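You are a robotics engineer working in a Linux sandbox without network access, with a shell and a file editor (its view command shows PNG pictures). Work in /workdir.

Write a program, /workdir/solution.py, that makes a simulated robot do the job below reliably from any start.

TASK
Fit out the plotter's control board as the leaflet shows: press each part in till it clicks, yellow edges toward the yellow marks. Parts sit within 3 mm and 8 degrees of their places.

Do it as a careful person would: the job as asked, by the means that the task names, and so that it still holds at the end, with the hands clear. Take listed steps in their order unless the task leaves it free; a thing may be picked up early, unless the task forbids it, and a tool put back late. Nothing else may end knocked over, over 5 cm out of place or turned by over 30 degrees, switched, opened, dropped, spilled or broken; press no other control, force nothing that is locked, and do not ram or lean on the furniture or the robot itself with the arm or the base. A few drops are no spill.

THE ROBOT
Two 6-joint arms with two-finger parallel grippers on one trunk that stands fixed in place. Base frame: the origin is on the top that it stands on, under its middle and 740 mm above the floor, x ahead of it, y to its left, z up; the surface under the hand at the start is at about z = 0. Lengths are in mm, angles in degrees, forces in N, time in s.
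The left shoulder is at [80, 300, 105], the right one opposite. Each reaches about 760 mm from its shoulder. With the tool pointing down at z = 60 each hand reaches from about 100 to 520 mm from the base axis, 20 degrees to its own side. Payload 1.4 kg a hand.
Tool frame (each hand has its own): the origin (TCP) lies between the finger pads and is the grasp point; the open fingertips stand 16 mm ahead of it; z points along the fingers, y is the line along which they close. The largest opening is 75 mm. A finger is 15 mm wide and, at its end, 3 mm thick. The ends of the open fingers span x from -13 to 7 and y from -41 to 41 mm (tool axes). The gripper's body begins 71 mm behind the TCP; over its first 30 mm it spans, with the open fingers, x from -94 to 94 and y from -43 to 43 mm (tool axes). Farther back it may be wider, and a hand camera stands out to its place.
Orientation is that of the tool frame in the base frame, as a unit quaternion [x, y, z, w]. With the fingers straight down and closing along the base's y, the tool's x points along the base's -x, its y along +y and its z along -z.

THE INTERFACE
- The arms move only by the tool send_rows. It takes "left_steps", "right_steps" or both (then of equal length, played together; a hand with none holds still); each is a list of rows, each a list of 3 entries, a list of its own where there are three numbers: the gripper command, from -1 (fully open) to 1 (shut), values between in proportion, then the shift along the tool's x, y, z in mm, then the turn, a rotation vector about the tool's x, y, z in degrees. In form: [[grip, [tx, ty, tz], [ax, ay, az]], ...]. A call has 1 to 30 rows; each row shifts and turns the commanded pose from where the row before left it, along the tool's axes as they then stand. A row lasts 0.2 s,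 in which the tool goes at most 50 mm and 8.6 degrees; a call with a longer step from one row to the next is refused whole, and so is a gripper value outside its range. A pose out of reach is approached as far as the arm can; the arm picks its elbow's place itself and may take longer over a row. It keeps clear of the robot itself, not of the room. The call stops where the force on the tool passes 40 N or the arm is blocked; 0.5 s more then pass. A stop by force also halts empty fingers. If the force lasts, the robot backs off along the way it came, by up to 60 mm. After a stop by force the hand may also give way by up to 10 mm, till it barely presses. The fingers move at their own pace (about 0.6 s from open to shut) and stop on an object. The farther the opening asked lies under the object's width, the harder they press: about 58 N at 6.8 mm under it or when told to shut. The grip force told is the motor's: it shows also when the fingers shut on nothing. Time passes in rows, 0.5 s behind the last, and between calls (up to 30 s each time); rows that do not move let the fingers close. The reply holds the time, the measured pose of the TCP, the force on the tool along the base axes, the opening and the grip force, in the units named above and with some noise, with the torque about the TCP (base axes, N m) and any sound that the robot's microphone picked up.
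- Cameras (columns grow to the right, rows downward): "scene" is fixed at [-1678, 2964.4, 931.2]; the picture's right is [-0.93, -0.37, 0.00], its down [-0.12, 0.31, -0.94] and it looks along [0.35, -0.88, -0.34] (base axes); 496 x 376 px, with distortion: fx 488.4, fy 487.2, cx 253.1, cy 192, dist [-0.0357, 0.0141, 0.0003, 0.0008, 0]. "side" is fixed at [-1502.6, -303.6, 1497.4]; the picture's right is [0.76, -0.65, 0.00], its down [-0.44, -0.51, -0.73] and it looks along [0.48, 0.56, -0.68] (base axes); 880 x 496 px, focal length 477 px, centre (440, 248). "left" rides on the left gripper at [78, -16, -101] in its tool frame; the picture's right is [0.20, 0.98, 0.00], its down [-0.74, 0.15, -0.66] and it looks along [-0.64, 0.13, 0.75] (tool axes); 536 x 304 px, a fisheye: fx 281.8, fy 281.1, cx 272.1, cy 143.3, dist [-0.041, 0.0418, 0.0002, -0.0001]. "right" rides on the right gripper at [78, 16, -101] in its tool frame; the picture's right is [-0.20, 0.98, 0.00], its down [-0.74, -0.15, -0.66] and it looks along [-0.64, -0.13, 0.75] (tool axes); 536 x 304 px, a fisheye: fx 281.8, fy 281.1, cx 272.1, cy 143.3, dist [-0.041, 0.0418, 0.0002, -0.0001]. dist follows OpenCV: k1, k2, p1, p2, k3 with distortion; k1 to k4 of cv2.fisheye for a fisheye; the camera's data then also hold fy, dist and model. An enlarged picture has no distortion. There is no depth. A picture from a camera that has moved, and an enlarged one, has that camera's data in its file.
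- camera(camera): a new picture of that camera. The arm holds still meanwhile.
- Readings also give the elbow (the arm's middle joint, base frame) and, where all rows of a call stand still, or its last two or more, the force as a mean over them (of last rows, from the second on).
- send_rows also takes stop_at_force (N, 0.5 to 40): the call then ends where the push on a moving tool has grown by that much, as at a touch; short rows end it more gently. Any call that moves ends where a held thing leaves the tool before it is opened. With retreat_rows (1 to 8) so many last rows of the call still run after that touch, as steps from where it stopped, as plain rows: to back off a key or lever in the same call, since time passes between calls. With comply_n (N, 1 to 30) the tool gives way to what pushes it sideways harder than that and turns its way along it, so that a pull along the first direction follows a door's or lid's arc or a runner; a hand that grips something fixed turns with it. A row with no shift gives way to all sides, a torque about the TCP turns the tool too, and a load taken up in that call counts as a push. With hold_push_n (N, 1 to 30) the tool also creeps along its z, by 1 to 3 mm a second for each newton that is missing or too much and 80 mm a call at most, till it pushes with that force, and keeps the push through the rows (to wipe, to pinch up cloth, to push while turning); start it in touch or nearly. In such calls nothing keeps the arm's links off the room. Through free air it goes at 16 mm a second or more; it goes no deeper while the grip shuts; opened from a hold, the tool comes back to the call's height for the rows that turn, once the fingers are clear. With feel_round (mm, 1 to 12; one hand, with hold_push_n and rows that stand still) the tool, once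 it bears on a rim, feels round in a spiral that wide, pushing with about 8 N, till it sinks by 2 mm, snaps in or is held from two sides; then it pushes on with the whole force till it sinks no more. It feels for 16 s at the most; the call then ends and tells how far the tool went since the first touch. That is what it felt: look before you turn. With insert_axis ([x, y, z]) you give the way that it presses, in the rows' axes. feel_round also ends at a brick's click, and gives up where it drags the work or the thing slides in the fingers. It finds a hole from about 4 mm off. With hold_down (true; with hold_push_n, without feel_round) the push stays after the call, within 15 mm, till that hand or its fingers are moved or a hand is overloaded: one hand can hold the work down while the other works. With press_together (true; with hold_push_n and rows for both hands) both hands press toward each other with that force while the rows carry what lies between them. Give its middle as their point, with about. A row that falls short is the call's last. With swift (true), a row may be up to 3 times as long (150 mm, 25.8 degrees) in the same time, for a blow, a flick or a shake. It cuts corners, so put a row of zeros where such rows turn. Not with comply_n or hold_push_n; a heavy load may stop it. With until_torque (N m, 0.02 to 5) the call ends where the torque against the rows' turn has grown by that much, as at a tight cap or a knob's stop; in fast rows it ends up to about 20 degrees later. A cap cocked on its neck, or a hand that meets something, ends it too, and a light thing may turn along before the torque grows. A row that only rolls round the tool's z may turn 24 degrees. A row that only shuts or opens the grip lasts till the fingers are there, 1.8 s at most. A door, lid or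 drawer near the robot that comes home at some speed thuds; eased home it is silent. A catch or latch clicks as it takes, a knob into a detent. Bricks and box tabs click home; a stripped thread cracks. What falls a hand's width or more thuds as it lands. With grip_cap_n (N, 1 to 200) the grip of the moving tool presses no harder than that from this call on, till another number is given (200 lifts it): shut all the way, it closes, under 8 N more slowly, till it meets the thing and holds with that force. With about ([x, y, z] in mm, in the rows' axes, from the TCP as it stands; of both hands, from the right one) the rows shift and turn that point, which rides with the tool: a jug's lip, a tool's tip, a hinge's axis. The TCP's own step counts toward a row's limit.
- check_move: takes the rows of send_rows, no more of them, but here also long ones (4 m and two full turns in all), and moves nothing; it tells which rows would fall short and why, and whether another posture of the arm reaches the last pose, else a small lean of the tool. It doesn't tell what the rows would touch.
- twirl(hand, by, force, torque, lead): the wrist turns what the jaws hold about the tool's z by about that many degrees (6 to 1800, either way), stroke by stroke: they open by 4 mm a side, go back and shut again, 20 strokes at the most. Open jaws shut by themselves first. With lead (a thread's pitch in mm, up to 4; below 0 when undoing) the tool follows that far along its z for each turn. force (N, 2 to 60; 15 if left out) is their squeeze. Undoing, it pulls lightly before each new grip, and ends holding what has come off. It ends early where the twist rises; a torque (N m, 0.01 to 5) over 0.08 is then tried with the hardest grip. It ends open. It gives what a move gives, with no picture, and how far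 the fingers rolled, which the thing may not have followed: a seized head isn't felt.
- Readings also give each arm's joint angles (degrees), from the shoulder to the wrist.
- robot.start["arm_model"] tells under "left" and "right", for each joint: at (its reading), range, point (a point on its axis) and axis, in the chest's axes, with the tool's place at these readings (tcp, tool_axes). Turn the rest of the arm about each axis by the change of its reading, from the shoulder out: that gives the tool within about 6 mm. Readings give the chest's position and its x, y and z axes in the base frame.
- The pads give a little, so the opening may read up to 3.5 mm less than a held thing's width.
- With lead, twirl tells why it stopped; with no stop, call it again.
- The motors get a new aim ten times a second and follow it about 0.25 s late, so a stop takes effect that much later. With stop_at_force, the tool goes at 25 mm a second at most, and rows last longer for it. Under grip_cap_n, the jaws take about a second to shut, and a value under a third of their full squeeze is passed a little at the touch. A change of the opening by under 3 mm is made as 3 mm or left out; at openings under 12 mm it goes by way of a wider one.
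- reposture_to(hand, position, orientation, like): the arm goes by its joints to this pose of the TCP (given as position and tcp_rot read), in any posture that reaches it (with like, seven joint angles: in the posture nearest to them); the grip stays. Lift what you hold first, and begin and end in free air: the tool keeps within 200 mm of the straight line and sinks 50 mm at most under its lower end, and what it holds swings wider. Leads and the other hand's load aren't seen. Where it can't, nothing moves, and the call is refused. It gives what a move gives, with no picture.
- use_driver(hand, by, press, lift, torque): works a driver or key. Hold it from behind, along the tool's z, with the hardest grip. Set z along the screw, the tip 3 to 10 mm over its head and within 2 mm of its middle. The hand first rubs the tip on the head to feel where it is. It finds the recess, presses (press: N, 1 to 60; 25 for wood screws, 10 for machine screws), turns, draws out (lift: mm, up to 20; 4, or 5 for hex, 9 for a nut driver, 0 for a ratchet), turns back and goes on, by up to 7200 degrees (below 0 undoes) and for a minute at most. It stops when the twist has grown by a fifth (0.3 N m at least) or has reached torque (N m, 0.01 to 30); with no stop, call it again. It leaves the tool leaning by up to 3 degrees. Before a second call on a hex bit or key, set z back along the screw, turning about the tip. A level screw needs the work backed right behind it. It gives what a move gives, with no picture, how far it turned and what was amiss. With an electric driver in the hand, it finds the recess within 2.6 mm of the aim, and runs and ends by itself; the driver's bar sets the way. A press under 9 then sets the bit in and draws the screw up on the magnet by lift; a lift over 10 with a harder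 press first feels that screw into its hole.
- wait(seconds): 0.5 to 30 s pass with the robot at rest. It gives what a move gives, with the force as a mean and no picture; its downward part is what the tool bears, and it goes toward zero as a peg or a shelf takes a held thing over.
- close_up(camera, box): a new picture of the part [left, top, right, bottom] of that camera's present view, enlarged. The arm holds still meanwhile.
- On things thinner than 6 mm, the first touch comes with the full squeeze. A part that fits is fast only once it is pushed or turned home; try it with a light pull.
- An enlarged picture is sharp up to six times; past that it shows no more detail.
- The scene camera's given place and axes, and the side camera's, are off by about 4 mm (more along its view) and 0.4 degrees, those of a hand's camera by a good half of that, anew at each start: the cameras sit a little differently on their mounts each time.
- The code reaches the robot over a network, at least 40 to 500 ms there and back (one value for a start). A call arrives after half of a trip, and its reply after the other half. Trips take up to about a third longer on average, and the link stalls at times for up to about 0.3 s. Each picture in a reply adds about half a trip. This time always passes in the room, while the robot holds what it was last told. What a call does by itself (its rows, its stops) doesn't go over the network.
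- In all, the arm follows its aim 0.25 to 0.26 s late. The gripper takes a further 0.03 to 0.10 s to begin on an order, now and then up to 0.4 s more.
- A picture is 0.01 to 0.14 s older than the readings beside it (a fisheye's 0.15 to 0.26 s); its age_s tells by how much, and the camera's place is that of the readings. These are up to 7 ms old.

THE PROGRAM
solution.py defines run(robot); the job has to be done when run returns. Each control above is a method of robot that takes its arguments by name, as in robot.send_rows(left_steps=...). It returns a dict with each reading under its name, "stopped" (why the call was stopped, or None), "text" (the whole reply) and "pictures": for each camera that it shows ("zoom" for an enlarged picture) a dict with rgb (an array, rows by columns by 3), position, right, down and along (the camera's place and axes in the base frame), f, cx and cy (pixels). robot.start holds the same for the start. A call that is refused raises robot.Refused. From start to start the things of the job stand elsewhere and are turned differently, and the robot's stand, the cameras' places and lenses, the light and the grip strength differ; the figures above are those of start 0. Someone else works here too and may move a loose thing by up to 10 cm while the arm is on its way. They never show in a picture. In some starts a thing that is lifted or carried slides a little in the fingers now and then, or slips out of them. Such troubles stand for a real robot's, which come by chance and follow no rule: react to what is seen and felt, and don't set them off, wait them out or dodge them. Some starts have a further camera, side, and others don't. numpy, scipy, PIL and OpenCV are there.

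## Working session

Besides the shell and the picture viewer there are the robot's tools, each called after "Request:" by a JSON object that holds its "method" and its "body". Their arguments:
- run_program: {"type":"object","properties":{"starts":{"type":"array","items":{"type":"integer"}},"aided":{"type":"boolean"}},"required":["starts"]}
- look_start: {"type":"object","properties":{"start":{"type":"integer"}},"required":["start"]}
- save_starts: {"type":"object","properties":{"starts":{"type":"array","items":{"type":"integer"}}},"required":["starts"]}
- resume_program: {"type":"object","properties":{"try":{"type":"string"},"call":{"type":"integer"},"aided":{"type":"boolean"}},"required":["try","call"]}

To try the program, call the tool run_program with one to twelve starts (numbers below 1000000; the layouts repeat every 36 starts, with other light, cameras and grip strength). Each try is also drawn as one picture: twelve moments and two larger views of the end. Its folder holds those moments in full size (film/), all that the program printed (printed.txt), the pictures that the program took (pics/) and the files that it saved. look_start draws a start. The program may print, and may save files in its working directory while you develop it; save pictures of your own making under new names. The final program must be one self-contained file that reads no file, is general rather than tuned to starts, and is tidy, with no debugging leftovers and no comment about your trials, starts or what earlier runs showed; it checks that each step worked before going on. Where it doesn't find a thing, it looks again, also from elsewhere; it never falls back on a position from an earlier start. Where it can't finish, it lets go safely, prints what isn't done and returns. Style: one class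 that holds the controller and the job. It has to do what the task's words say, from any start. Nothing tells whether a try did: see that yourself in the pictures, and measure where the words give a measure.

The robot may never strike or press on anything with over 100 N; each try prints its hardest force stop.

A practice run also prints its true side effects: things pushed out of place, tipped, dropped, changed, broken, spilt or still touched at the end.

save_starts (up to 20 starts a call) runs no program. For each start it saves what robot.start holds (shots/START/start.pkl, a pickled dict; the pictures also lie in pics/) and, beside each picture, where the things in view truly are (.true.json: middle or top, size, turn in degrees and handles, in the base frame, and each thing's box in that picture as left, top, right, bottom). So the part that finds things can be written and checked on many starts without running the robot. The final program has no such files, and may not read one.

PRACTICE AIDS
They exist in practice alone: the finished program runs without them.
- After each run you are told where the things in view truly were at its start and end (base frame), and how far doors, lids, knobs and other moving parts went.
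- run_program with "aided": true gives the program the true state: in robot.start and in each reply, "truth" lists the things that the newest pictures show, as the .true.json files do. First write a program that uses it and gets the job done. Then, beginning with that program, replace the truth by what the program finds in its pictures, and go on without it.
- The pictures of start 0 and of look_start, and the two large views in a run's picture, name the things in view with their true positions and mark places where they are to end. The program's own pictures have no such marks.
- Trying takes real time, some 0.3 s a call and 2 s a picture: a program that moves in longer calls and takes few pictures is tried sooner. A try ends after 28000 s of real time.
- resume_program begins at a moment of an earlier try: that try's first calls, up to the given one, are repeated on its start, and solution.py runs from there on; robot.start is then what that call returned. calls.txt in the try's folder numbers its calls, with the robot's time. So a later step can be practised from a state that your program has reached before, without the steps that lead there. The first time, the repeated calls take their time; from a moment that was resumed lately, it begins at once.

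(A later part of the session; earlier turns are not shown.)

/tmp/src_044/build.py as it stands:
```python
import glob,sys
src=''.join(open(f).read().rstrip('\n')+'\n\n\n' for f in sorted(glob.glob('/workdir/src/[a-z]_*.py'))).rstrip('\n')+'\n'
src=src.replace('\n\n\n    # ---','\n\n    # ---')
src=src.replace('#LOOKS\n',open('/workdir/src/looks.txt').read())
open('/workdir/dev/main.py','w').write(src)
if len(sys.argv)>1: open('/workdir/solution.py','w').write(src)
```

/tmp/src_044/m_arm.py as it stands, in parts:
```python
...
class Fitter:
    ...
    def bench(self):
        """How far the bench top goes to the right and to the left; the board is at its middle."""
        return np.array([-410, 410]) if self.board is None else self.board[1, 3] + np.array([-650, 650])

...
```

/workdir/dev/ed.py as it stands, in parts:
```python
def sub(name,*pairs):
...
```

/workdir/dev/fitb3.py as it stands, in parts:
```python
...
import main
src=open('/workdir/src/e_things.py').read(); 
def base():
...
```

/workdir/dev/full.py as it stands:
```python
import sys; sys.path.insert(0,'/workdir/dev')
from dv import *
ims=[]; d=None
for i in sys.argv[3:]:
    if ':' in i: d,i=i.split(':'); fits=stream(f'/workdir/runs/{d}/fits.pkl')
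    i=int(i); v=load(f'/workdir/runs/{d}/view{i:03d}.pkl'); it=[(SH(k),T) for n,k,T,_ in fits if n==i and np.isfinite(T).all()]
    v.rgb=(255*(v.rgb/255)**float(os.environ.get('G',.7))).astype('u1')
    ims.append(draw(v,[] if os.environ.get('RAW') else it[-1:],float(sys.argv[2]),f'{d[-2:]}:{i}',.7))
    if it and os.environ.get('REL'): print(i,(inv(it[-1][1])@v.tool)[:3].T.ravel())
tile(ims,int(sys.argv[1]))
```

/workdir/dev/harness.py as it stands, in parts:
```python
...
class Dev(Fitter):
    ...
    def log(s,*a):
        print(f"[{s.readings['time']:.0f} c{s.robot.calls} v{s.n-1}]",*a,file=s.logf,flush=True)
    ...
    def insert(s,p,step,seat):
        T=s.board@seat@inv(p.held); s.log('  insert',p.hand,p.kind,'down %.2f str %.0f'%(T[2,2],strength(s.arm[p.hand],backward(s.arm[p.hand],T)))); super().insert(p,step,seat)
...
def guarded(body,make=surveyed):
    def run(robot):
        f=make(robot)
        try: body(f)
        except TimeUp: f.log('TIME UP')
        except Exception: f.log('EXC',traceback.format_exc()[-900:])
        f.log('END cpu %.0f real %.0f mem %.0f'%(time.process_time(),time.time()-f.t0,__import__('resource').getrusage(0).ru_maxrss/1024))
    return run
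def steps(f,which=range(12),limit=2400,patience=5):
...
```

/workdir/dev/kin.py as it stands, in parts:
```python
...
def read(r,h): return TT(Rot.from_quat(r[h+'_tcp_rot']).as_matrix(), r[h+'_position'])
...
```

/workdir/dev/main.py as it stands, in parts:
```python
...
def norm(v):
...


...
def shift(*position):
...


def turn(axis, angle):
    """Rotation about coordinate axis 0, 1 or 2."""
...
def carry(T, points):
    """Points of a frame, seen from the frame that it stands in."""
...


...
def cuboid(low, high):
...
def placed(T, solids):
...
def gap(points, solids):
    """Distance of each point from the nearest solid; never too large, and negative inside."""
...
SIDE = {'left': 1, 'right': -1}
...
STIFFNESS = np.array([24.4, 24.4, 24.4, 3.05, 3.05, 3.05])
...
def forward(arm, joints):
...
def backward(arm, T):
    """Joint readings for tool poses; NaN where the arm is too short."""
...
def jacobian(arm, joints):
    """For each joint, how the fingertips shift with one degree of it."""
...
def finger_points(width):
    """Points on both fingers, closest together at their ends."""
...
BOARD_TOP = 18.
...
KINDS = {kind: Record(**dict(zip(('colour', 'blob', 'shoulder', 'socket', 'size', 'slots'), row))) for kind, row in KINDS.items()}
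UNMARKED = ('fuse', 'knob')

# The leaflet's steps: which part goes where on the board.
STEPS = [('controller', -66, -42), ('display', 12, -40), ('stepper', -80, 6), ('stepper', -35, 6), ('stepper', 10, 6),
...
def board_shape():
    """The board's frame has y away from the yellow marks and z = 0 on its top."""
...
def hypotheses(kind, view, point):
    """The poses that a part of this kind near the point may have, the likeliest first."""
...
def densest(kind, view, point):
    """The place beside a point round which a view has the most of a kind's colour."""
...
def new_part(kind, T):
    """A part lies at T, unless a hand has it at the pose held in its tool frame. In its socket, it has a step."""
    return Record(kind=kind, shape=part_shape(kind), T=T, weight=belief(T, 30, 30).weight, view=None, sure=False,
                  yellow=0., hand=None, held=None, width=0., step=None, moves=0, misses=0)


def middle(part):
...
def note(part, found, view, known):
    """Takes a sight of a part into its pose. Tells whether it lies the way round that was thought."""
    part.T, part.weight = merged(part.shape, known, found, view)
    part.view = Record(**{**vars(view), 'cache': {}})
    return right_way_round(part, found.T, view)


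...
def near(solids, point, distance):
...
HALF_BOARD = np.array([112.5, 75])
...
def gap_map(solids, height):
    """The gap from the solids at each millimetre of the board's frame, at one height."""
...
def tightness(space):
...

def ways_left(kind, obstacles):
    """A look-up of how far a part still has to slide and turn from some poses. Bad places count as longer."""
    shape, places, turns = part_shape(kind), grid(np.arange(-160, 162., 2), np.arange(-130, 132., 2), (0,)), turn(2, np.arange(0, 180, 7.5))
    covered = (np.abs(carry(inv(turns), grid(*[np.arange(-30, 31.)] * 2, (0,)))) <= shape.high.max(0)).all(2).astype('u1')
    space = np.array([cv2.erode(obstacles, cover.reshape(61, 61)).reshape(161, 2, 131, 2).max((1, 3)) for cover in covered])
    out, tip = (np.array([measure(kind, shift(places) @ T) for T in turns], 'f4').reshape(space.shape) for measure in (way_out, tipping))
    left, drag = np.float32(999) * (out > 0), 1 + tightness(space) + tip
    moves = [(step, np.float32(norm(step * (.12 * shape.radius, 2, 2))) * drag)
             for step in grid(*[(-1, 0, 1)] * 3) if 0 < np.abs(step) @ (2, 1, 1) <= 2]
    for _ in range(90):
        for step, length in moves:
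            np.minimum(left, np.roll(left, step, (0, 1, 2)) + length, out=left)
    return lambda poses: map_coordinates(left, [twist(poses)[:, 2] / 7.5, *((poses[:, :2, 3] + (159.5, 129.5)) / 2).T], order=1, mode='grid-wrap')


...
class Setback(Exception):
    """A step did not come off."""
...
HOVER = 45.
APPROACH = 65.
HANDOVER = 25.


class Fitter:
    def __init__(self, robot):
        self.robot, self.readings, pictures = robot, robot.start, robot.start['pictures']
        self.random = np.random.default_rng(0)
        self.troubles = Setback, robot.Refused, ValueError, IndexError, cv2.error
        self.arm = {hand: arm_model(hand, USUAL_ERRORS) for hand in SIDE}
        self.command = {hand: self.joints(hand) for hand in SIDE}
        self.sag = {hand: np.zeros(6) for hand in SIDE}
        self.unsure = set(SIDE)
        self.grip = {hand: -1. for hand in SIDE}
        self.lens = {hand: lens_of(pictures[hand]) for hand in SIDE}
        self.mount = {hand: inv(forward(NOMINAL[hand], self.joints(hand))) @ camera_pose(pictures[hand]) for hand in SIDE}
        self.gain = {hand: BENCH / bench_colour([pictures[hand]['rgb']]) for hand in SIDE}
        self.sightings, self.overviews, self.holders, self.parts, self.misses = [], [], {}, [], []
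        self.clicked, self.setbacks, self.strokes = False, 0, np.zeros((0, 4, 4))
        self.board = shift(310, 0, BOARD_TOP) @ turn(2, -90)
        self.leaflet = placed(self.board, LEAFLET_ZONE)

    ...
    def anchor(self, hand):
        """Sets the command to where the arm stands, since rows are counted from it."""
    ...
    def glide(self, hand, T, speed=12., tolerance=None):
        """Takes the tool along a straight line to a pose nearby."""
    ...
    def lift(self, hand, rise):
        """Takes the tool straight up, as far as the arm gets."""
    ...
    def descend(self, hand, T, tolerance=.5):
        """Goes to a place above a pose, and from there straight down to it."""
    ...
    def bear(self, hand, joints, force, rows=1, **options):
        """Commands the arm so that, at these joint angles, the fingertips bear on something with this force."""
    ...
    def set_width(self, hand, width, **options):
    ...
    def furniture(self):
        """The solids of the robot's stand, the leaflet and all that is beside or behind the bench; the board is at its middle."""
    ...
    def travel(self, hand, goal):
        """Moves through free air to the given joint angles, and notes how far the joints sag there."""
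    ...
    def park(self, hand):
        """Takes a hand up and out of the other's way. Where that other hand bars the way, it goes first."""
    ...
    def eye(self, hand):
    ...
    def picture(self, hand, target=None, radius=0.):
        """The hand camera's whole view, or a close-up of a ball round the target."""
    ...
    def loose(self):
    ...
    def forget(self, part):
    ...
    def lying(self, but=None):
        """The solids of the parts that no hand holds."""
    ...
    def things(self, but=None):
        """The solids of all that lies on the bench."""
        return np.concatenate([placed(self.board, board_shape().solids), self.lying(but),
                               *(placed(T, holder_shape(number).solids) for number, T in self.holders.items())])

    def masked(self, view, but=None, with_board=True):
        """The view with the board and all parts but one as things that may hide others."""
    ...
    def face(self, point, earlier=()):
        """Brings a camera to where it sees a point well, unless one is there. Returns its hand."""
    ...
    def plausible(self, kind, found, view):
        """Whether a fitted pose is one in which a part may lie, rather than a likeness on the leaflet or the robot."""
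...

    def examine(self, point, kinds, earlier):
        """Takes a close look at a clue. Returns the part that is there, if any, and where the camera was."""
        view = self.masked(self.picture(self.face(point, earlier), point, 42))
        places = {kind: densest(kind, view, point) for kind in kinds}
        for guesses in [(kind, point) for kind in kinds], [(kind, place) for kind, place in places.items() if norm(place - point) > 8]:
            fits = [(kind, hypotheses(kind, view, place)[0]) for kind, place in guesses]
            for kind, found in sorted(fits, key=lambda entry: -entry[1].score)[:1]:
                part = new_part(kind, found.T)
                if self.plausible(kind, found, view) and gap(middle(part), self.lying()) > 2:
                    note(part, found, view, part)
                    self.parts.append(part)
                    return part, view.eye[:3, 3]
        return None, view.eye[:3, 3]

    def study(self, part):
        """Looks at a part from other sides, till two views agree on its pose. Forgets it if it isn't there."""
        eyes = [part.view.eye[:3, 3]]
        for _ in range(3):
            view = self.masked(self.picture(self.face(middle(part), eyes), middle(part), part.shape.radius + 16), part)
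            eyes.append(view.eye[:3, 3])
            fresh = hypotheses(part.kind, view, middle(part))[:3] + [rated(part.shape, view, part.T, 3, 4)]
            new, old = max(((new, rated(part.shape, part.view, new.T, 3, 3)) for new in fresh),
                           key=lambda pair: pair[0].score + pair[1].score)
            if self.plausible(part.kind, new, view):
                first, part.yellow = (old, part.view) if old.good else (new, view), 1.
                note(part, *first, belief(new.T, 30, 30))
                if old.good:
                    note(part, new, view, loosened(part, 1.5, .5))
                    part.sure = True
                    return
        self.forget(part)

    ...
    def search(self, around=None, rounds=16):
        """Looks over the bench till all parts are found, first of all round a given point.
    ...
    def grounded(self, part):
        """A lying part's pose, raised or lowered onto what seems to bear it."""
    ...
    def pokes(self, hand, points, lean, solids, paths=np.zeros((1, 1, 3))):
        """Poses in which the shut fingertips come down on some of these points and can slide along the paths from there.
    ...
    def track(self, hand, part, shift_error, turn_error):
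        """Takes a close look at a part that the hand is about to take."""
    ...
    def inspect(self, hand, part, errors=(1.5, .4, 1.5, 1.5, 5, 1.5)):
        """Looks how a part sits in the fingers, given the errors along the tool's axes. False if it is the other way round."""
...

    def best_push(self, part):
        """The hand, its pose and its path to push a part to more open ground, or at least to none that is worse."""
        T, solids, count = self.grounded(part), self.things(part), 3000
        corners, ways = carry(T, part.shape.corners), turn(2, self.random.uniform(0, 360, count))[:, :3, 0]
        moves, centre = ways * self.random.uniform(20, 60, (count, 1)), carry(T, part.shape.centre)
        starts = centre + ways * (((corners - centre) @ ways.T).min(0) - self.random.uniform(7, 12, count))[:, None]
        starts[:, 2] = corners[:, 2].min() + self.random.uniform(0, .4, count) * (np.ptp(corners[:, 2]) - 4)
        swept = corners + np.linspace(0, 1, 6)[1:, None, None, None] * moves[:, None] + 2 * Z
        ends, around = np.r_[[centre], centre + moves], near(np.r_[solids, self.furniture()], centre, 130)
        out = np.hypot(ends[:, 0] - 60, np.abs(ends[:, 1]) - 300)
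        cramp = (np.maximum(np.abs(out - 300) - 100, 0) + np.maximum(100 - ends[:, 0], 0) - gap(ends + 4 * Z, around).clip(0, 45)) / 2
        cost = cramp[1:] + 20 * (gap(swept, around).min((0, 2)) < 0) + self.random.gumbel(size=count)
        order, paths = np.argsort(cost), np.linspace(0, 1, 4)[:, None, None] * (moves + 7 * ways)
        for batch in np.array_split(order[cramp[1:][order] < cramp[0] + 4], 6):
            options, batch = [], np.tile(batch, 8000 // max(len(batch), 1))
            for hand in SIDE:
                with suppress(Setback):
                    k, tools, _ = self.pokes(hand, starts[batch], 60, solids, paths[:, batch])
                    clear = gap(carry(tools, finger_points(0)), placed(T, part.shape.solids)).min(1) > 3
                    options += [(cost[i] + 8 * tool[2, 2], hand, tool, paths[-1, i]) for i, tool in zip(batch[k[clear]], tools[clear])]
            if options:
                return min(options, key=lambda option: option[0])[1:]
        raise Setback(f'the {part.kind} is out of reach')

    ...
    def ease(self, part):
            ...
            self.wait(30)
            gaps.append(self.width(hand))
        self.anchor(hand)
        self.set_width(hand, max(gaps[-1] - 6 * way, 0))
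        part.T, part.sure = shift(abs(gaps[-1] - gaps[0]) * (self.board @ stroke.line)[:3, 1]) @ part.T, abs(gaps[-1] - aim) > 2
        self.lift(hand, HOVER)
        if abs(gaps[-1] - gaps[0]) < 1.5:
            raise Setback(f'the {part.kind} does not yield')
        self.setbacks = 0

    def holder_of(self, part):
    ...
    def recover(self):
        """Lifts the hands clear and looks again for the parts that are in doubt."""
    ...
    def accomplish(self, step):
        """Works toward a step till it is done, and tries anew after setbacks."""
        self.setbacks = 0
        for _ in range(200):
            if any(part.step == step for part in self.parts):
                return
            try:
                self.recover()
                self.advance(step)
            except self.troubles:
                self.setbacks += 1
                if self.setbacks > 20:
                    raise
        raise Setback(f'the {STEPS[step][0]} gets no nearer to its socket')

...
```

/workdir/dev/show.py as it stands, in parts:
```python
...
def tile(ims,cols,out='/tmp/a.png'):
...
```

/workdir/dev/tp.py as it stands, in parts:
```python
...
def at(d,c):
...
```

```bash
cd /workdir; grep "jam \|stroke\|SETBACK\|confirm\|TIME\|take" runs/047_start61/log.txt | cut -c1-150 | sed 's/fit 0.*n[0-9]* //; s/ c[0-9]* / /; s/SETBACK Setback//; s/ tilt.*//' | awk '{printf "%s%s", $0, (/jam /?"":"\n")}' | sed 's/\[[0-9]* v[0-9]*\]     stroke/ stroke/' | head -100
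```

```text
[261 v45]   jam motor plug [ 59.5 -39.5] -2 out 39.0 d[-1 -6  0] stroke [-0.5 -0.9] brace -44.5 back -11.0 ('left', np.float64(18.5))
[450 v47]   jam motor plug [ 56.5 -43.6] -10 out 36.2 d[ 0 -5  0] stroke [-0.6 -0.8] brace -49.4 back -10.9 ('left', np.float64(23.5))
[607 v49]   jam motor plug [ 55.2 -47.3] -17 out 33.7 d[ 0 -5  0] stroke [ 0.1 -1. ] brace -50.2 back -5.7 ('right', np.float64(27.0))
[737 v51]   jam motor plug [ 54.4 -51. ] -14 out 29.4 d[ 0 -6  0] stroke [-0.5 -0.9] brace -57.6 back -9.1 ('right', np.float64(31.0))
[888 v53]   jam motor plug [ 52.6 -55.3] -20 out 26.1 d[-1 -5  0] stroke [ 0.1 -1. ] brace -57.0 back -5.5 ('right', np.float64(34.0))
[1009 v55]   jam motor plug [ 51.7 -58.6] -17 out 22.2 d[ 0 -5  0] stroke [-0.5 -0.9] brace -64.9 back -8.4 ('right', np.float64(36.5))
[1198 v57]   jam motor plug [ 49.6 -63.2] -21 out 18.2 d[ 0 -4  0] stroke [-0.7 -0.7] brace -28.0 back -10.5 ('right', np.float64(0.0))
[1322 v59]   jam motor plug [ 47.9 -66.2] -26 out 16.0 d[ 0 -4  0] stroke [-0. -1.] brace -69.1 back -5.6 ('right', np.float64(46.0))
[1441 v61]   jam motor plug [ 47.  -70.1] -23 out 11.8 d[ 0 -4  0] stroke [-0.4 -0.9] brace -76.9 back -6.4 ('right', np.float64(53.0))
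[1592 v63]   jam motor plug [ 45.1 -74.1] -25 out 7.9 d[ 0 -5  0] stroke [ 0.1 -1. ] brace -75.3 back -5.8 ('right', np.float64(52.0))
[1686 v65]   jam motor plug [ 44.3 -77.5] -26 out 4.8 d[ 0 -4  1] stroke [-0.7 -0.7] brace -41.9 back -9.4 ('right', np.float64(12.5))
[1747 v67]   jam motor plug [ 41.2 -80.4] -43 out 3.6 d[ 0 -4  2] stroke [ 0.3 -1. ] brace -78.4 back -12.9 ('right', np.float64(48.0))
[1829 v73]   jam controller [-64.6  24.4] -29 out 66.4 d[ 4 -8  0] stroke [0. 1.] brace -55.7 back -19.2 ('left', np.float64(21.5))
[2328 v75]   jam controller [-65.2  27.6] -27 out 62.7 d[ 4 -7  0] stroke [-1.   0.1] brace 31.1 back -1.4 ('left', np.float64(40.0))
[2488 v76]   ('the controller does not yield') ['ease']
[2488 v77]   jam controller [-65.1  27.7] -27 out 62.6 d[ 4 -8  0] stroke [-1.  0.] brace -18.1 back -2.6 ('left', np.float64(0.0))
[2704 v79]   jam controller [-66.3  26.4] -26 out 63.6 d[ 4 -7  0] stroke [0.3 1. ] brace -53.0 back -13.5 ('left', np.float64(22.0))
[2922 v81]   jam controller [-65.3  29.3] -20 out 59.3 d[ 4 -8  0] stroke [-1.  -0.3] brace -65.9 back -11.4 ('left', np.float64(39.5))
[3082 v82]   ('the controller does not yield') ['ease']
[3082 v83]   jam controller [-65.4  29.2] -20 out 59.4 d[ 4 -8  0] stroke [-1.   0.3] brace 32.8 back -22.7 ('left', np.float64(63.0))
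[3107 v84]   ('the fingers do not get down beside the part') ['ease']
[3109 v85]   jam controller [-65.8  29.1] -20 out 59.5 d[ 4 -8  0] stroke [-1.   0.3] brace -68.2 back -22.7 ('left', np.float64(30.5))
[3132 v86]   ('the fingers do not get down beside the part') ['ease']
[3136 v87]   jam controller [-65.9  29.2] -19 out 59.3 d[ 4 -8  0] stroke [-1.  0.] brace -18.9 back -1.4 ('left', np.float64(0.0))
[3287 v88]   ('the controller does not yield') ['ease']
[3287 v89]   jam controller [-65.8  29.1] -20 out 59.6 d[ 4 -8  0] stroke [-0.9  0.4] brace -66.4 back -21.9 ('left', np.float64(27.0))
[3627 v91]   jam controller [-70.8  30.4] -18 out 57.6 d[ 4 -8  0] stroke [-1.  -0.1] brace -70.0 back -14.5 ('left', np.float64(40.5))
[3781 v92]   ('the controller does not yield') ['ease']
[3781 v93]   jam controller [-70.4  30.5] -18 out 57.6 d[ 5 -8  0] stroke [ 1. -0.] brace 44.1 back -21.4 ('left', np.float64(73.0))
[3937 v94]   ('the controller does not yield') ['ease']
[3937 v95]   jam controller [-70.7  30.5] -18 out 57.6 d[ 5 -8  0] stroke [-1.   0.3] brace -72.9 back -22.4 ('left', np.float64(35.5))
[4275 v97]   jam controller [-75.7  31.5] -15 out 55.8 d[ 4 -8  0] stroke [0. 1.] brace -63.5 back -15.0 ('left', np.float64(33.5))
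[4525 v99]   jam controller [-75.8  35. ] -8 out 50.4 d[ 4 -8  0] stroke [ 0.5 -0.9] brace 36.4 back -21.1 ('left', np.float64(67.5))
[4679 v100]   ('the controller does not yield') ['ease']
[4679 v101]   jam controller [-76.1  34.9] -8 out 50.3 d[ 4 -8  0] stroke [ 0.5 -0.9] brace 36.5 back -21.0 ('left', np.float64(67.5))
[4831 v102]   ('the controller does not yield') ['ease']
[4831 v103]   jam controller [-76.1  34.9] -7 out 50.3 d[ 4 -8  0] stroke [-0.9  0.4] brace -78.2 back -21.7 ('left', np.float64(39.0))
[5101 v104]   ('the controller does not yield') ['ease']
[5101 v105]   jam controller [-76.9  35.1] -7 out 50.1 d[ 4 -8  0] stroke [ 0.4 -0.9] brace 39.4 back -19.1 ('left', np.float64(66.0))
[5253 v106]   ('the controller does not yield') ['ease']
[5256 v107]   jam controller [-76.7  35.2] -7 out 49.9 d[ 4 -8  0] stroke [ 0.4 -0.9] brace 39.4 back -19.1 ('left', np.float64(66.0))
[5411 v108]   ('the controller does not yield') ['ease']
[5413 v109]   jam controller [-76.8  35.1] -7 out 50.1 d[ 4 -8  0] stroke [ 0.6 -0.8] brace 35.2 back -22.3 ('left', np.float64(65.0))
[5555 v110]   ('the controller does not yield') ['ease']
[5555 v111]   jam controller [-76.7  35.1] -7 out 50.1 d[ 4 -8  0] stroke [-1.  -0.1] brace -75.1 back -23.6 ('left', np.float64(36.5))
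[5798 v112]   ('the controller does not yield') ['ease']
[5798 v113]   jam controller [-77.   34.5] -6 out 50.3 d[ 5 -8  0] stroke [-1.  -0.3] brace -32.6 back -17.1 ('left', np.float64(0.0))
[5984 v114]   ('the controller does not yield') ['ease']
[5984 v115]   jam controller [-77.1  34.3] -6 out 50.4 d[ 4 -8  0] stroke [ 0.4 -0.9] brace 38.8 back -18.7 ('left', np.float64(67.5))
[6227 v117]   jam controller [-76.4  32.8] -3 out 51.0 d[ 4 -8  0] stroke [-1.  -0.3] brace -76.3 back -23.8 ('left', np.float64(37.5))
[6414 v118]   ('the controller does not yield') ['ease']
[6414 v119]   jam controller [-76.7  32.3] -3 out 51.5 d[ 5 -8  0] stroke [-1.  -0.3] brace -75.3 back -23.8 ('left', np.float64(36.5))
[6570 v120]   ('the controller does not yield') ['ease']
[6570 v121]   jam controller [-76.7  32. ] -2 out 51.7 d[ 4 -8  0] stroke [ 0.9 -0.4] brace 17.1 back -20.4 ('left', np.float64(42.5))
[6597 v122]   ('the fingers do not get down beside the part') ['ease']
[6598 v123]   jam controller [-77.3  32. ] -2 out 51.5 d[ 4 -8  0] stroke [ 0.9 -0.4] brace 17.1 back -20.4 ('left', np.float64(42.5))
[6622 v124]   ('the fingers do not get down beside the part') ['ease']
[6623 v125]   jam controller [-77.3  32. ] -2 out 51.5 d[ 4 -8  0] stroke [-0.3  1. ] brace 23.9 back -15.6 ('left', np.float64(44.5))
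[6898 v127]   jam controller [-77.1  35.6] 4 out 48.7 d[ 4 -8  0] stroke [ 1.  -0.3] brace 12.9 back -20.6 ('left', np.float64(38.5))
[6931 v128]   ('the controller does not yield') ['ease']
[6942 v131]   jam controller [-76.7  35.6] 4 out 48.7 d[ 4 -8  0] stroke [ 1.  -0.3] brace 12.9 back -20.6 ('left', np.float64(38.5))
[6979 v132]   ('the controller does not yield') ['ease']
[6984 v135]   jam controller [-77.   35.6] 4 out 48.7 d[ 4 -8  0] stroke [ 1.  -0.3] brace 13.0 back -20.5 ('left', np.float64(38.5))
[7020 v136]   ('the controller does not yield') ['ease']
[7031 v139]   jam controller [-76.8  35.6] 4 out 48.7 d[ 4 -8  0] stroke [0.4 0.9] brace -62.6 back -6.1 ('left', np.float64(41.5))
[7377 v141]   jam controller [-75.9  36.5] 5 out 47.9 d[ 5 -9  0] stroke [0.4 0.9] brace 33.5 back -6.0 ('left', np.float64(44.5))
[7688 v142]   ('the controller does not yield') ['ease']
[7690 v143]   jam controller [-75.4  36.6] 6 out 48.3 d[ 5 -9  0] stroke [0.7 0.7] brace 52.1 back -3.4 ('left', np.float64(60.5))
[8087 v144]   ('the controller does not yield') ['ease']
[8089 v145]   jam controller [-75.   36.6] 7 out 48.5 d[ 4 -8  0] stroke [-0.3 -1. ] brace 42.7 back -16.8 ('left', np.float64(67.0))
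[8236 v146]   ('the controller does not yield') ['ease']
[8236 v147]   jam controller [-74.9  36.4] 7 out 48.7 d[ 4 -8  0] stroke [0.1 1. ] brace -66.5 back -9.0 ('left', np.float64(42.5))
[8389 v148]   ('the controller does not yield') ['ease']
[8389 v149]   jam controller [-75.   36.6] 6 out 48.3 d[ 5 -8  0] stroke [-0.3 -1. ] brace 42.9 back -16.6 ('left', np.float64(67.0))
[8700 v151]   jam controller [-75.8  33.1] -0 out 50.0 d[ 4 -8  1] stroke [-0.9 -0.4] brace -73.1 back -22.6 ('left', np.float64(35.5))
[8915 v152]   ('the controller does not yield') ['ease']
[8916 v153]   jam controller [-77.1  32.3] -2 out 51.2 d[ 5 -8  0] stroke [ 0.9 -0.4] brace 17.2 back -20.3 ('left', np.float64(42.5))
[8942 v154] TIME UP
```

```bash
cd /workdir/dev; cp -r ../src /tmp/src_047; python3 - <<'E'
from ed import sub
sub('e_things.py',"UNMARKED = ('fuse', 'knob')\n","UNMARKED = ('fuse', 'knob')\nPLAIN = ('display', 'knob')  # so plain that other things pass for them in a weak fit\n")
sub('g_search.py',"view=None, sure=False,\n","view=None, sure=False, score=0.,\n")
sub('o_survey.py',
"""        \"\"\"The solids of all that lies on the bench.\"\"\"
        return np.concatenate([placed(self.board, board_shape().solids), self.lying(but),
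""","""        \"\"\"The solids of all that lies on the bench, with the hollow under the board.\"\"\"
        board = np.r_[board_shape().solids, [cuboid((*-HALF_BOARD, -BOARD_TOP), (*HALF_BOARD, 0))]]
        return np.concatenate([placed(self.board, board), self.lying(but),
""",
("    def examine(self","    def study("),
'''    def examine(self, point, kinds, earlier):
        """Takes a close look at a clue. Returns the part that is there, if any, and where the camera was.
        A clear find displaces a weak one at the same place."""
        view = self.masked(self.picture(self.face(point, earlier), point, 42))
        places = {kind: densest(kind, view, point) for kind in kinds}
        for guesses in [(kind, point) for kind in kinds], [(kind, place) for kind, place in places.items() if norm(place - point) > 8]:
            fits = [(kind, hypotheses(kind, view, place)[0]) for kind, place in guesses]
            for kind, found in sorted(fits, key=lambda entry: -entry[1].score)[:1]:
                part = new_part(kind, found.T)
                rivals = [other for other in self.parts if gap(middle(part), placed(other.T, other.shape.solids)) < 2 and not other.hand]
                bars = [max(other.score + .15, 1.05) if other.step is None else np.inf for other in rivals]
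                if self.plausible(kind, found, view) and found.score > max([(kind in PLAIN) * (.92 - .015 * self.setbacks), *bars]):
                    for other in rivals:
                        self.forget(other)
                    note(part, found, view, part)
                    self.parts.append(part)
                    return part, view.eye[:3, 3]
        return None, view.eye[:3, 3]

''')
sub('g_search.py',"    part.view = Record(**{**vars(view), 'cache': {}})\n","    part.view, part.score = Record(**{**vars(view), 'cache': {}}), max(part.score, found.score)\n")
sub('p_parts.py',("    def best_push(self",None),
'''    def best_push(self, part, dragging):
        """The hand, its pose and its path to bring a part to more open ground, or at least to none that is worse."""
        T, solids, count = self.grounded(part), self.things(part), 3000
        corners, ways = carry(T, part.shape.corners), turn(2, self.random.uniform(0, 360, count))[:, :3, 0]
        moves, centre = ways * self.random.uniform(20, 60, (count, 1)), carry(T, part.shape.centre)
        starts = centre + ways * (((corners - centre) @ ways.T).min(0) - self.random.uniform(7, 12, count))[:, None]
        starts[:, 2] = corners[:, 2].min() + self.random.uniform(0, .4, count) * (np.ptp(corners[:, 2]) - 4)
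        if dragging:
            starts[:] = *centre[:2], corners[:, 2].max() + 4
        swept = corners + np.linspace(0, 1, 6)[1:, None, None, None] * moves[:, None] + 2 * Z
        ends, around = np.r_[[centre], centre + moves], near(np.r_[solids, self.furniture()], centre, 130)
        out = np.hypot(ends[:, 0] - 60, np.abs(ends[:, 1]) - 300)
        cramp = (np.maximum(np.abs(out - 300) - 100, 0) + np.maximum(100 - ends[:, 0], 0) - gap(ends + 4 * Z, around).clip(0, 45)) / 2
        cost = cramp[1:] + 20 * (gap(swept, around).min((0, 2)) < 0) + self.random.gumbel(size=count)
        order, paths = np.argsort(cost), np.linspace(0, 1, 4)[:, None, None] * (moves + 7 * ways)
        for batch in np.array_split(order[cramp[1:][order] < cramp[0] + 4], 6):
            options, batch = [], np.tile(batch, 8000 // max(len(batch), 1))
            for hand in SIDE:
                with suppress(Setback):
                    k, tools, _ = self.pokes(hand, starts[batch], 60, solids, paths[:, batch])
                    clear = gap(carry(tools, finger_points(0)), placed(T, part.shape.solids)).min(1) > 3
                    options += [(cost[i] + (8 + 40 * dragging) * tool[2, 2], hand, tool, paths[-1, i])
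                                for i, tool in zip(batch[k[clear]], tools[clear])]
            if options:
                return min(options, key=lambda option: option[0])[1:]
        raise Setback(f'the {part.kind} is out of reach')

    def shove(self, part):
        """Moves a part that lies where it can't be taken: by turns pushed from behind, and dragged under the fingertips."""
        for hand in SIDE:
            self.park(hand)
            self.set_width(hand, 0)
        self.shoves += 1
        dragging = self.shoves % 2 == 0
        hand, tool, path = self.best_push(part, dragging)
        self.travel(hand, backward(self.arm[hand], shift(0, 0, HOVER) @ tool))
        before, part.sure = middle(part), False
        with suppress(Setback):
            self.track(hand, part, 3, 1.5)
        tool = shift(middle(part) - before) @ tool
        self.descend(hand, tool)
        part.T, part.sure = shift(path) @ part.T, False
        if dragging:
            for share in np.linspace(0, 1, 8):
                if not self.bear(hand, backward(self.arm[hand], shift(share * path - 6 * Z) @ tool), -6 * Z, 2):
                    break
            self.anchor(hand)
            self.lift(hand, HOVER)
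        else:
            self.glide(hand, shift(path) @ tool, 4)
            self.glide(hand, shift(.9 * path + HOVER * Z) @ tool)
''')
sub('m_arm.py',"self.clicked, self.setbacks, self.strokes = False, 0, np.zeros((0, 4, 4))","self.clicked, self.setbacks, self.shoves, self.strokes = False, 0, 0, np.zeros((0, 4, 4))",
"HANDOVER = 25.\n","HANDOVER = 25.\nTIME_LIMIT = 12500.\n")
sub('q_fit.py',"        self.setbacks = 0\n        for _ in range(200):","        self.setbacks = self.shoves = 0\n        for _ in range(200):",
"""                return
            try:
                self.recover()""","""                return
            if self.readings['time'] > TIME_LIMIT:
                raise Setback('the time is up')
            try:
                self.recover()""")
E
cd ..; python3 src/build.py; grep -n "note(" dev/main.py; cd dev; python3 - <<'E'
from tp import *
import main
f=at('047_start45',421)
p=[p for p in f.loose() if p.kind=='stepper'][0]
print(f.grounded(p)[2,3]-p.T[2,3], main.STIFFNESS)
for h in SIDE: f.readings[h+'_width']=0.
for d in (0,1,1,1):
    t=time.time(); h,tool,path=f.best_push(p,d); print(d,h,tool[:3,3],tool[2,2],path,time.time()-t)
    j=backward(f.arm[h],tool); print((forward(f.arm[h],j+jacobian(f.arm[h],j)@(-6*Z)/STIFFNESS)-tool)[:3,3])
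E
```

```text
1014:def note(part, found, view, known):
1787:                    note(part, found, view, part)
1803:                note(part, *first, belief(new.T, 30, 30))
1805:                    note(part, new, view, loosened(part, 1.5, .5))
1979:        if not note(part, found, view, loosened(part, shift_error, turn_error)):
1991:                same = note(part, found, view, loosened(known, 3, 3))
1.0 [24.4 24.4 24.4  3.   3.   3. ]
0 right [390.2 -42.1  21.1] -0.9897158048570294 [-31.8  -0.4   0. ] 2.099809408187866
[ -5.2   2.8 -17.8]
1 right [367.8 -44.3  40.2] -0.9999149064610448 [-21.4  25.9   0. ] 2.338688850402832
[ -2.4   1.4 -15.5]
1 right [367.9 -46.7  40.3] -0.999134869634106 [-43.1  45.4   0. ] 2.3881819248199463
[ -3.8  -7.9 -16.1]
1 right [368.6 -46.8  40.3] -0.9991865281767129 [-18.4  27.5   0. ] 2.494987964630127
[ -3.   -7.8 -16.2]
```

```bash
cd /workdir; cat > solution.py <<'E'
import sys; sys.path.insert(0,'/workdir/dev')
from harness import *
def body(f): steps(f,which=[4],limit=600,patience=14)
run=guarded(body, make=lambda r: Dev(r,'/workdir/runs/047_start45/state0421.pkl'))
E
sed -i 's/def shove(s,p): s.log(.  shove.,s.pp(p))/def shove(s,p): s.log("  shove",s.shoves+1,s.pp(p))/' dev/harness.py; grep -n "^ *42[0-2]" runs/047_start45/calls.txt | cut -c1-120
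```

```text
420:420 652.1 s send_rows
421:421 652.4 s close_up
422:422 658.0 s send_rows
```

Request:
{"method": "resume_program", "body": {"try": "047_start45", "call": 421, "aided": true}}

```text
start 45: the program ran to its end; ended at 936 s after 170 calls; force stops 0; side effects: none; picture: runs/048_start45/film.png
truly, at the start (base frame, mm): display module middle [504.0, -308.0, 8.0], turned 10.0 degrees; stepper driver module middle [374.0, -47.0, 12.0], turned -6.0 degrees; stepper driver module middle [458.0, -77.0, 13.0], turned -136.0 degrees; stepper driver module middle [434.0, 95.0, 13.0], turned -121.0 degrees; purple fuse middle [396.0, 6.0, 2.0], turned -1.0 degrees; relay middle [338.0, -387.0, 16.0], turned -112.0 degrees; motor plug middle [452.0, -428.0, 7.0], turned -120.0 degrees; motor plug middle [302.0, -355.0, 12.0], turned 147.0 degrees; motor plug middle [399.0, -304.0, 8.0], turned -12.0 degrees; power plug middle [481.0, -180.0, 6.0], turned -153.0 degrees; menu knob middle [174.0, -489.0, 9.0], turned 10.0 degrees; parts holder middle [300.0, -407.0, 8.0], turned -97.0 degrees; parts holder middle [315.0, 100.0, 8.0], turned -90.0 degrees; leaflet middle [644.0, -116.0, 133.0], turned -92.0 degrees
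truly, at the end (base frame, mm): display module middle [285.0, -182.0, 29.0], turned -90.0 degrees; stepper driver module middle [331.0, -180.0, 33.0], turned -91.0 degrees; stepper driver module middle [331.0, -135.0, 33.0], turned -90.0 degrees; stepper driver module middle [331.0, -90.0, 33.0], turned -90.0 degrees; purple fuse middle [396.0, 6.0, 2.0], turned -1.0 degrees; relay middle [338.0, -387.0, 16.0], turned -112.0 degrees; motor plug middle [452.0, -428.0, 7.0], turned -120.0 degrees; motor plug middle [302.0, -355.0, 12.0], turned 147.0 degrees; motor plug middle [399.0, -304.0, 8.0], turned -12.0 degrees; power plug middle [481.0, -180.0, 6.0], turned -153.0 degrees; menu knob middle [174.0, -489.0, 9.0], turned 10.0 degrees; parts holder middle [300.0, -407.0, 8.0], turned -97.0 degrees; parts holder middle [315.0, 100.0, 8.0], turned -90.0 degrees
```

```bash
cd /workdir; grep -v "track\|inspect\|fit b\|land" runs/048_start45/log.txt | cut -c1-170
```

```text
[652 c421 v103] STEP 4 stepper cpu 1 real 0
[652 c421 v103]   shove 1 stepper [368 -45  11] up[ 1.  -0.  -0.1] low 3.8 y2.5 | d[-6  2 -1] tilt 97 yaw -6.0
[663 c424 v103]     pokes left 14
[663 c424 v103]     pokes right 11
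[693 c443 v105] examine [327. -43.  12.] ['stepper'] best 0.87 stepper [343 -47  16] up[ 1.  -0.1  0.1] low 6.5 y0.9 | d[-4  0  4] tilt 97 yaw 0.0
[705 c446 v106]   study ok stepper [343 -47  14] up[ 1.   0.  -0.1] low 6.4 y2.5 | d[-4  0  2] tilt 97 yaw 0.0
[705 c446 v106] STEP 4 stepper cpu 14 real 43
[705 c446 v106]   shove 2 stepper [343 -47  14] up[ 1.   0.  -0.1] low 6.4 y2.5 | d[-4  0  2] tilt 97 yaw 0.0
[716 c449 v106]     pokes left 462
[716 c449 v106]     pokes right 430
[752 c475 v108] examine [356. -18.  13.] ['stepper'] best 1.06 stepper [346 -39  11] up[ 0.7  0.6 -0.3] low -0.2 y0.9 | d[-4  0  0] tilt 109 yaw 74.0
[762 c478 v109]   study ok stepper [346 -39  13] up[ 0.7  0.6 -0.3] low 1.6 y2.5 | d[-4  0  2] tilt 109 yaw 74.0
[762 c478 v109] STEP 4 stepper cpu 24 real 87
[762 c478 v109]   shove 3 stepper [346 -39  13] up[ 0.7  0.6 -0.3] low 1.6 y2.5 | d[-4  0  2] tilt 109 yaw 74.0
[772 c481 v109]     pokes left 8
[772 c481 v109]     pokes right 10
[799 c500 v111] examine [374. -41.  10.] ['stepper'] best 1.11 stepper [360 -39   3] up[ 0.9  0.5 -0.1] low -8.6 y1.0 | d[-2 -3 -7] tilt 103 yaw 70.0
[804 c502 v112]   study ok stepper [358 -35   8] up[ 0.9  0.3 -0.2] low -1.6 y2.2 | d[-4  1 -2] tilt 103 yaw 70.0
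[804 c502 v112] STEP 4 stepper cpu 34 real 120
[804 c502 v112]   take left stepper [358 -35   8] up[ 0.9  0.3 -0.2] low -1.6 y2.2 | d[-4  1 -2] tilt 103 yaw 70.0 w 20.5 cost 66 down -0.90
[826 c516 v114]     clasp w 19.8/20.5 now 19.8 ov 12.7 err [ 1.1  0.3 -1.1] sag [ 0.  -0.   0.2 -0.2  0.   0. ]
[828 c518 v115] STEP 4 stepper cpu 36 real 139
[828 c518 v115]   hand_over left w 12.1 cost 8 angle 122 [ 48.  12. 135. -66.  99.  97.]
[863 c542 v119]     clasp w 10.9/12.1 now 10.9 ov 8.7 err [-0.7 -1.7  0.8] sag [ 0.   0.   0.  -0.5 -0.   0. ]
[871 c548 v120] STEP 4 stepper cpu 38 real 187
[871 c548 v120]   insert right stepper down -0.96 str 35
[884 c552 v121]     watch 2 d 272 el 0.33 own el 0.67 cos 0.16
[920 c581 v127]     bear [ -0.  -0. -14.] [-0.8  0.2 -1.7] [-0.5, 1.0, 10.3]
[920 c582 v127]   >> heard: snap
[922 c582 v127]     bear [ -0.  -0. -22.] [-1.7  0.4 -5.8] [2.1, 0.3, 16.5]
[927 c588 v128]   confirm 4 True fit 0.84 col 0.29 yel 56 sh 0.98 n605 d[-5  0  1] tilt 1 yaw -91.0
[936 c591 v128] DONE [0, 1, 2, 3, 4]
[936 c591 v128] END cpu 41 real 259 mem 404
```

```bash
cd /workdir; cat /tmp/js.py; cd dev; python3 full.py 4 0.75 047_start61:73 81 97 105 119 127 143 153
```

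```text
import sys; sys.path.insert(0,'/workdir/dev')
from tp import *
import main,os
def PT(x,y,a): return shift(x,y,0)@turn(2,a)
def st(T): return '(%.0f %.0f %.0f)'%(*T[:2,3],twist(T)[2])
f=at('044_start25',339); f.parts=[]
ob=gap_map(board_shape().solids,2.4)
def sim(kind,T,seed,verbose=False,limit=60):
    rng=np.random.default_rng(seed); f.strokes=np.zeros((0,4,4)); p=new_part(kind,f.board@T); f.parts=[p]; path=[st(T)]; t=time.process_time(); dist=0; fails=0
    for n in range(limit):
        if way_out(kind,T)<1.5: return True,n,dist,path,time.process_time()-t
        E=T@PT(*rng.normal(0,(.4,.4,1.))); p.T=f.board@E@shift(0,0,-.8-KINDS[kind].shoulder)
        try: s,hand,tool,w=f.next_stroke(p,E)
        except Setback:
            fails+=1; path.append('X')
            if fails>3: break
            continue
        line=s.line@PT(rng.normal(0,1.2),0,rng.normal(0,3))
        U,h=slid(kind,T,line[None],ob); U=U[0]; sp=look_up(ob,carry(U,contour(part_shape(kind)))[None]).min()
        hind=h[0]-STROKE*(tightness(sp)+tipping(kind,U)/2)
        share=np.clip(1-hind/3,0,1)*(rng.random()>.1)   # friction on walls, slips
        d=difference(U,T)*share; d[5]*=np.exp(rng.normal(0,.3)); d[:2]+=share*rng.normal(0,.5)*line[:2,0]
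        T=nudge(T,d,np.zeros(3)); dist+=norm(d[:2])
        for _ in range(6):
            pts=carry(T,contour(part_shape(kind))); g=look_up(ob,pts[None])[0]; q=pts[g.argmin()]
            if g.min()>-.1: break
            gs=look_up(ob,(q+np.array([X,Y,Z,-X,-Y,-Z]))[None])[0]; T=shift(-g.min()*unit(gs[:3]-gs[3:]))@T
        path.append(st(T)+('' if share>.5 else '!'))
        if verbose: print(n,path[-1],'line',st(s.line),'%.0f %.0f plan'%(s.brace,s.back),st(s.end),'%.0f'%(time.process_time()-t),flush=True)
    return False,n,dist,path,time.process_time()-t
if __name__=='__main__':
    for a in sys.argv[1:]:
        kind,x,y,r,seed=a.split(','); ok,n,dist,path,t=sim(kind.replace('_',' '),PT(float(x),float(y),float(r)),int(seed),verbose=bool(os.environ.get('V')))
        print(a,ok,n,'%.0f mm cpu %.0f'%(dist,t),' '.join(path),flush=True)
```

View /tmp/a.png

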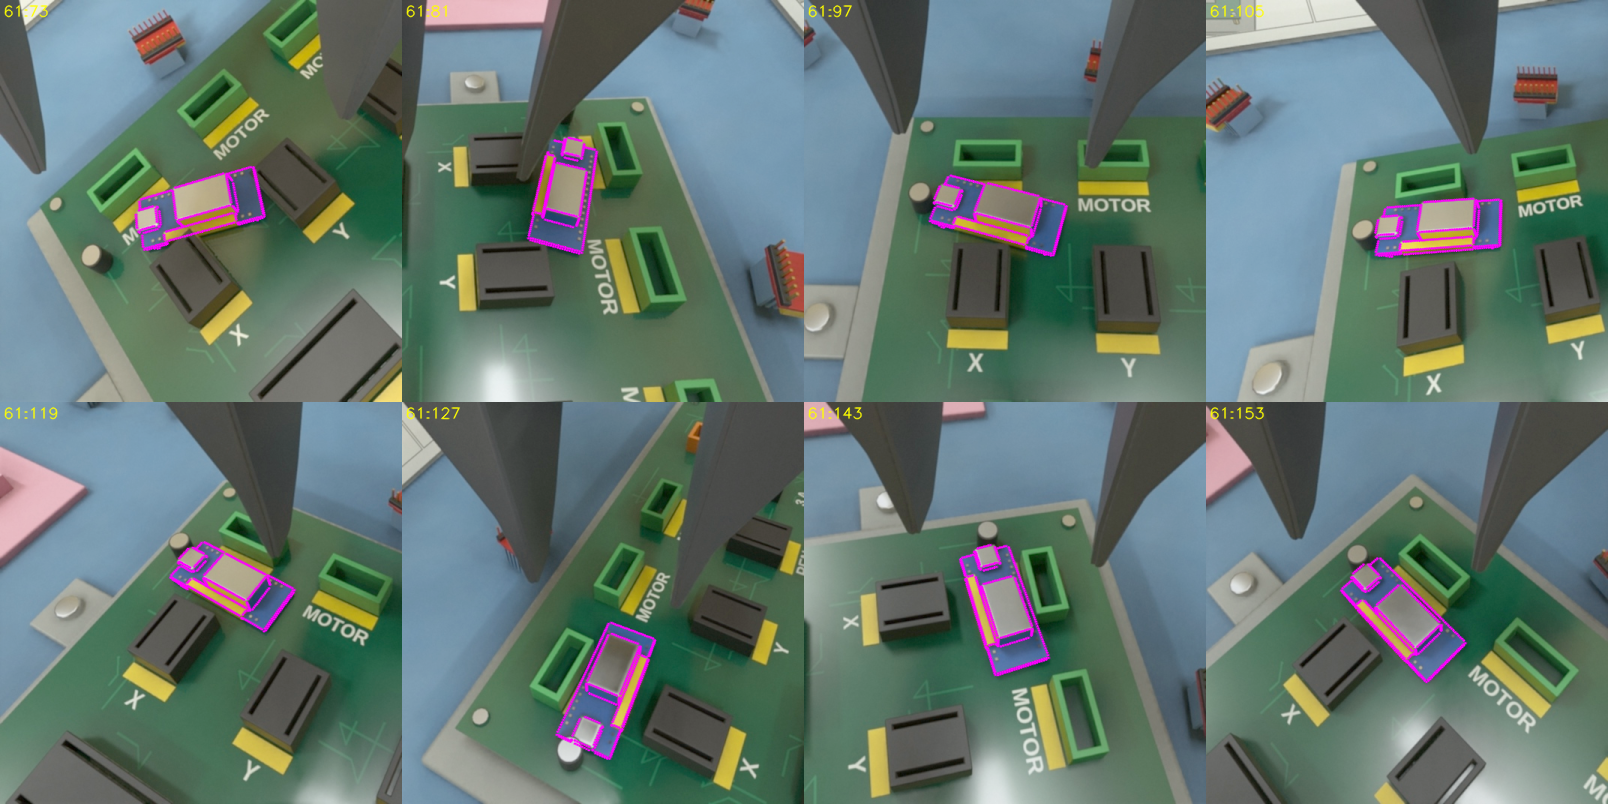

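```bash
cd /workdir/dev; cat > /tmp/jw.py <<'E'
import sys; sys.path.insert(0,'/workdir/dev')
from tp import *
import main,re,inspect,collections
ob=gap_map(board_shape().solids,2.4)
src=inspect.getsource(main.ways_left)
def variant(extra):
    g=dict(vars(main)); exec(src.replace('1 + tightness(space) + tip','1 + tightness(space) + tip'+extra),g); return g['ways_left']
seqs=[]
for f in sorted(glob.glob('/workdir/runs/04[1247]_start*/log.txt')):
    n=int(re.search(r'start(\d+)',f).group(1)); last=None
    for m in re.finditer(r'  jam ([a-z ]+) \[(.*?)\] (\S+) out',open(f).read()):
        k=m.group(1); x,y=map(float,m.group(2).split()); a=float(m.group(3))
        if not last or last[0]!=k or np.hypot(x-last[1],y-last[2])>14: seqs.append((f[14:17],n%36,k,[]))
        seqs[-1][3].append((x,y,a)); last=k,x,y
pickle.dump(seqs,open('/tmp/seqs.pkl','wb'))
R={}
for k in set(s[2] for s in seqs):
    R[k]=[variant(e)(k,ob) for e in ('',' + 40 * np.maximum(-space, 0)')]
for r,n,k,P in sorted(seqs,key=lambda s:s[1]):
    T=np.array([shift(x,y,0)@turn(2,a) for x,y,a in P]); a,b=(r_(T) for r_ in R[k])
    if len(P)>1: print(r,n,k,len(P),P[0],'%.0f %.0f'%(a[0],b[0]),'maxdiff %.0f at'%(b-a).max(),P[(b-a).argmax()])
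E
time python3 /tmp/jw.py
```

```text
041 0 display 4 (-10.2, 80.4, -23.0) 12 12 maxdiff 0 at (-10.2, 80.4, -23.0)
041 1 controller 11 (37.6, 52.4, 127.0) 45 46 maxdiff 1 at (37.6, 52.4, 127.0)
041 2 motor plug 14 (-62.7, -12.5, -152.0) 63 63 maxdiff 0 at (-62.7, -12.5, -152.0)
041 2 stepper 14 (-17.3, -23.8, 160.0) 63 63 maxdiff 0 at (-17.3, -23.8, 160.0)
047 2 motor plug 14 (-62.6, -11.3, -151.0) 63 63 maxdiff 0 at (-62.6, -11.3, -151.0)
047 2 stepper 14 (-17.3, -23.3, 160.0) 64 64 maxdiff 0 at (-17.3, -23.3, 160.0)
041 3 motor plug 21 (91.3, -18.2, 117.0) 37 37 maxdiff 0 at (91.3, -18.2, 117.0)
042 3 motor plug 21 (92.0, -18.4, 117.0) 36 36 maxdiff 0 at (92.0, -18.4, 117.0)
047 3 motor plug 11 (89.6, -18.5, 117.0) 38 38 maxdiff 0 at (89.6, -18.5, 117.0)
041 5 motor plug 22 (-2.0, 27.9, -31.0) 76 92 maxdiff 16 at (-2.0, 27.9, -31.0)
041 7 power plug 6 (16.0, 66.0, -109.0) 17 23 maxdiff 6 at (16.0, 66.0, -109.0)
042 7 power plug 5 (15.7, 66.0, -109.0) 17 23 maxdiff 6 at (15.7, 66.0, -109.0)
047 7 power plug 6 (13.9, 66.2, -109.0) 17 20 maxdiff 4 at (13.9, 66.2, -109.0)
042 8 motor plug 3 (-12.0, 70.9, 117.0) 16 16 maxdiff 0 at (-12.0, 70.9, 117.0)
042 8 motor plug 24 (-38.5, 31.7, 5.0) 87 87 maxdiff 3 at (-13.0, 50.6, 61.0)
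041 10 controller 4 (-71.9, 79.4, -93.0) 18 44 maxdiff 26 at (-71.9, 79.4, -93.0)
041 10 motor plug 26 (3.1, -15.1, 169.0) 94 94 maxdiff 6 at (-10.6, -20.6, -169.0)
042 10 controller 4 (-72.2, 79.0, -94.0) 19 55 maxdiff 36 at (-72.2, 79.0, -94.0)
042 10 motor plug 28 (3.2, -15.1, 169.0) 94 94 maxdiff 52 at (-7.3, -19.3, 174.0)
042 14 motor plug 11 (74.2, -8.2, -137.0) 54 54 maxdiff 2 at (81.9, -14.4, -126.0)
042 15 display 11 (-8.4, 75.5, -142.0) 17 17 maxdiff 5 at (-19.5, 77.0, -121.0)
042 17 display 3 (-88.0, -76.0, -27.0) 19 19 maxdiff 0 at (-88.0, -76.0, -27.0)
042 17 motor plug 4 (39.0, 68.3, 50.0) 18 18 maxdiff 0 at (39.0, 68.3, 50.0)
042 17 power plug 13 (77.7, 16.7, 49.0) 50 51 maxdiff 1 at (84.0, 23.8, 45.0)
042 17 motor plug 11 (-66.4, -21.0, -8.0) 57 57 maxdiff 6 at (-93.4, -24.7, -3.0)
042 18 motor plug 8 (-19.1, -43.6, 156.0) 48 48 maxdiff 0 at (-19.1, -43.6, 156.0)
042 19 stepper 8 (-58.2, -1.7, -137.0) 84 84 maxdiff 0 at (-58.2, -1.7, -137.0)
047 19 stepper 7 (-24.5, -51.0, 138.0) 36 36 maxdiff 0 at (-24.5, -51.0, 138.0)
047 19 stepper 18 (-57.9, -2.1, -138.0) 83 83 maxdiff 0 at (-57.9, -2.1, -138.0)
044 21 stepper 12 (36.5, -28.7, -67.0) 58 58 maxdiff 3 at (36.2, -33.1, -72.0)
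044 23 controller 5 (54.8, 79.3, 49.0) 16 16 maxdiff 0 at (54.8, 79.3, 49.0)
044 23 motor plug 8 (39.1, -54.3, -160.0) 38 38 maxdiff 0 at (39.1, -54.3, -160.0)
044 23 controller 2 (89.6, 96.5, 63.0) 0 0 maxdiff 0 at (89.6, 96.5, 63.0)
044 24 motor plug 46 (89.8, 52.1, 125.0) 34 34 maxdiff 0 at (89.8, 52.1, 125.0)
044 25 motor plug 8 (59.4, -39.2, -2.0) 58 58 maxdiff 0 at (59.4, -39.2, -2.0)
044 25 controller 52 (-64.1, 24.0, -30.0) 134 152 maxdiff 17 at (-64.1, 24.0, -30.0)
047 25 motor plug 12 (59.5, -39.5, -2.0) 58 58 maxdiff 0 at (59.5, -39.5, -2.0)
047 25 controller 38 (-64.6, 24.4, -29.0) 131 134 maxdiff 17 at (-75.8, 35.0, -8.0)
044 26 stepper 14 (35.2, -26.8, -107.0) 60 69 maxdiff 8 at (35.2, -26.8, -107.0)
044 27 stepper 23 (-55.8, 31.7, -36.0) 63 63 maxdiff 5 at (-57.9, 51.8, -20.0)
044 31 motor plug 9 (35.4, 39.5, 97.0) 47 47 maxdiff 0 at (35.4, 39.5, 97.0)
047 33 power plug 11 (18.9, 38.4, 59.0) 57 57 maxdiff 1 at (30.0, 60.6, 86.0)
047 34 stepper 15 (-48.9, 32.8, 18.0) 60 60 maxdiff 0 at (-48.9, 32.8, 18.0)
047 35 power plug 19 (-17.9, 1.1, -47.0) 85 101 maxdiff 16 at (-17.9, 1.1, -47.0)
real	0m12.304s
user	0m10.981s
sys	0m0.959s
```

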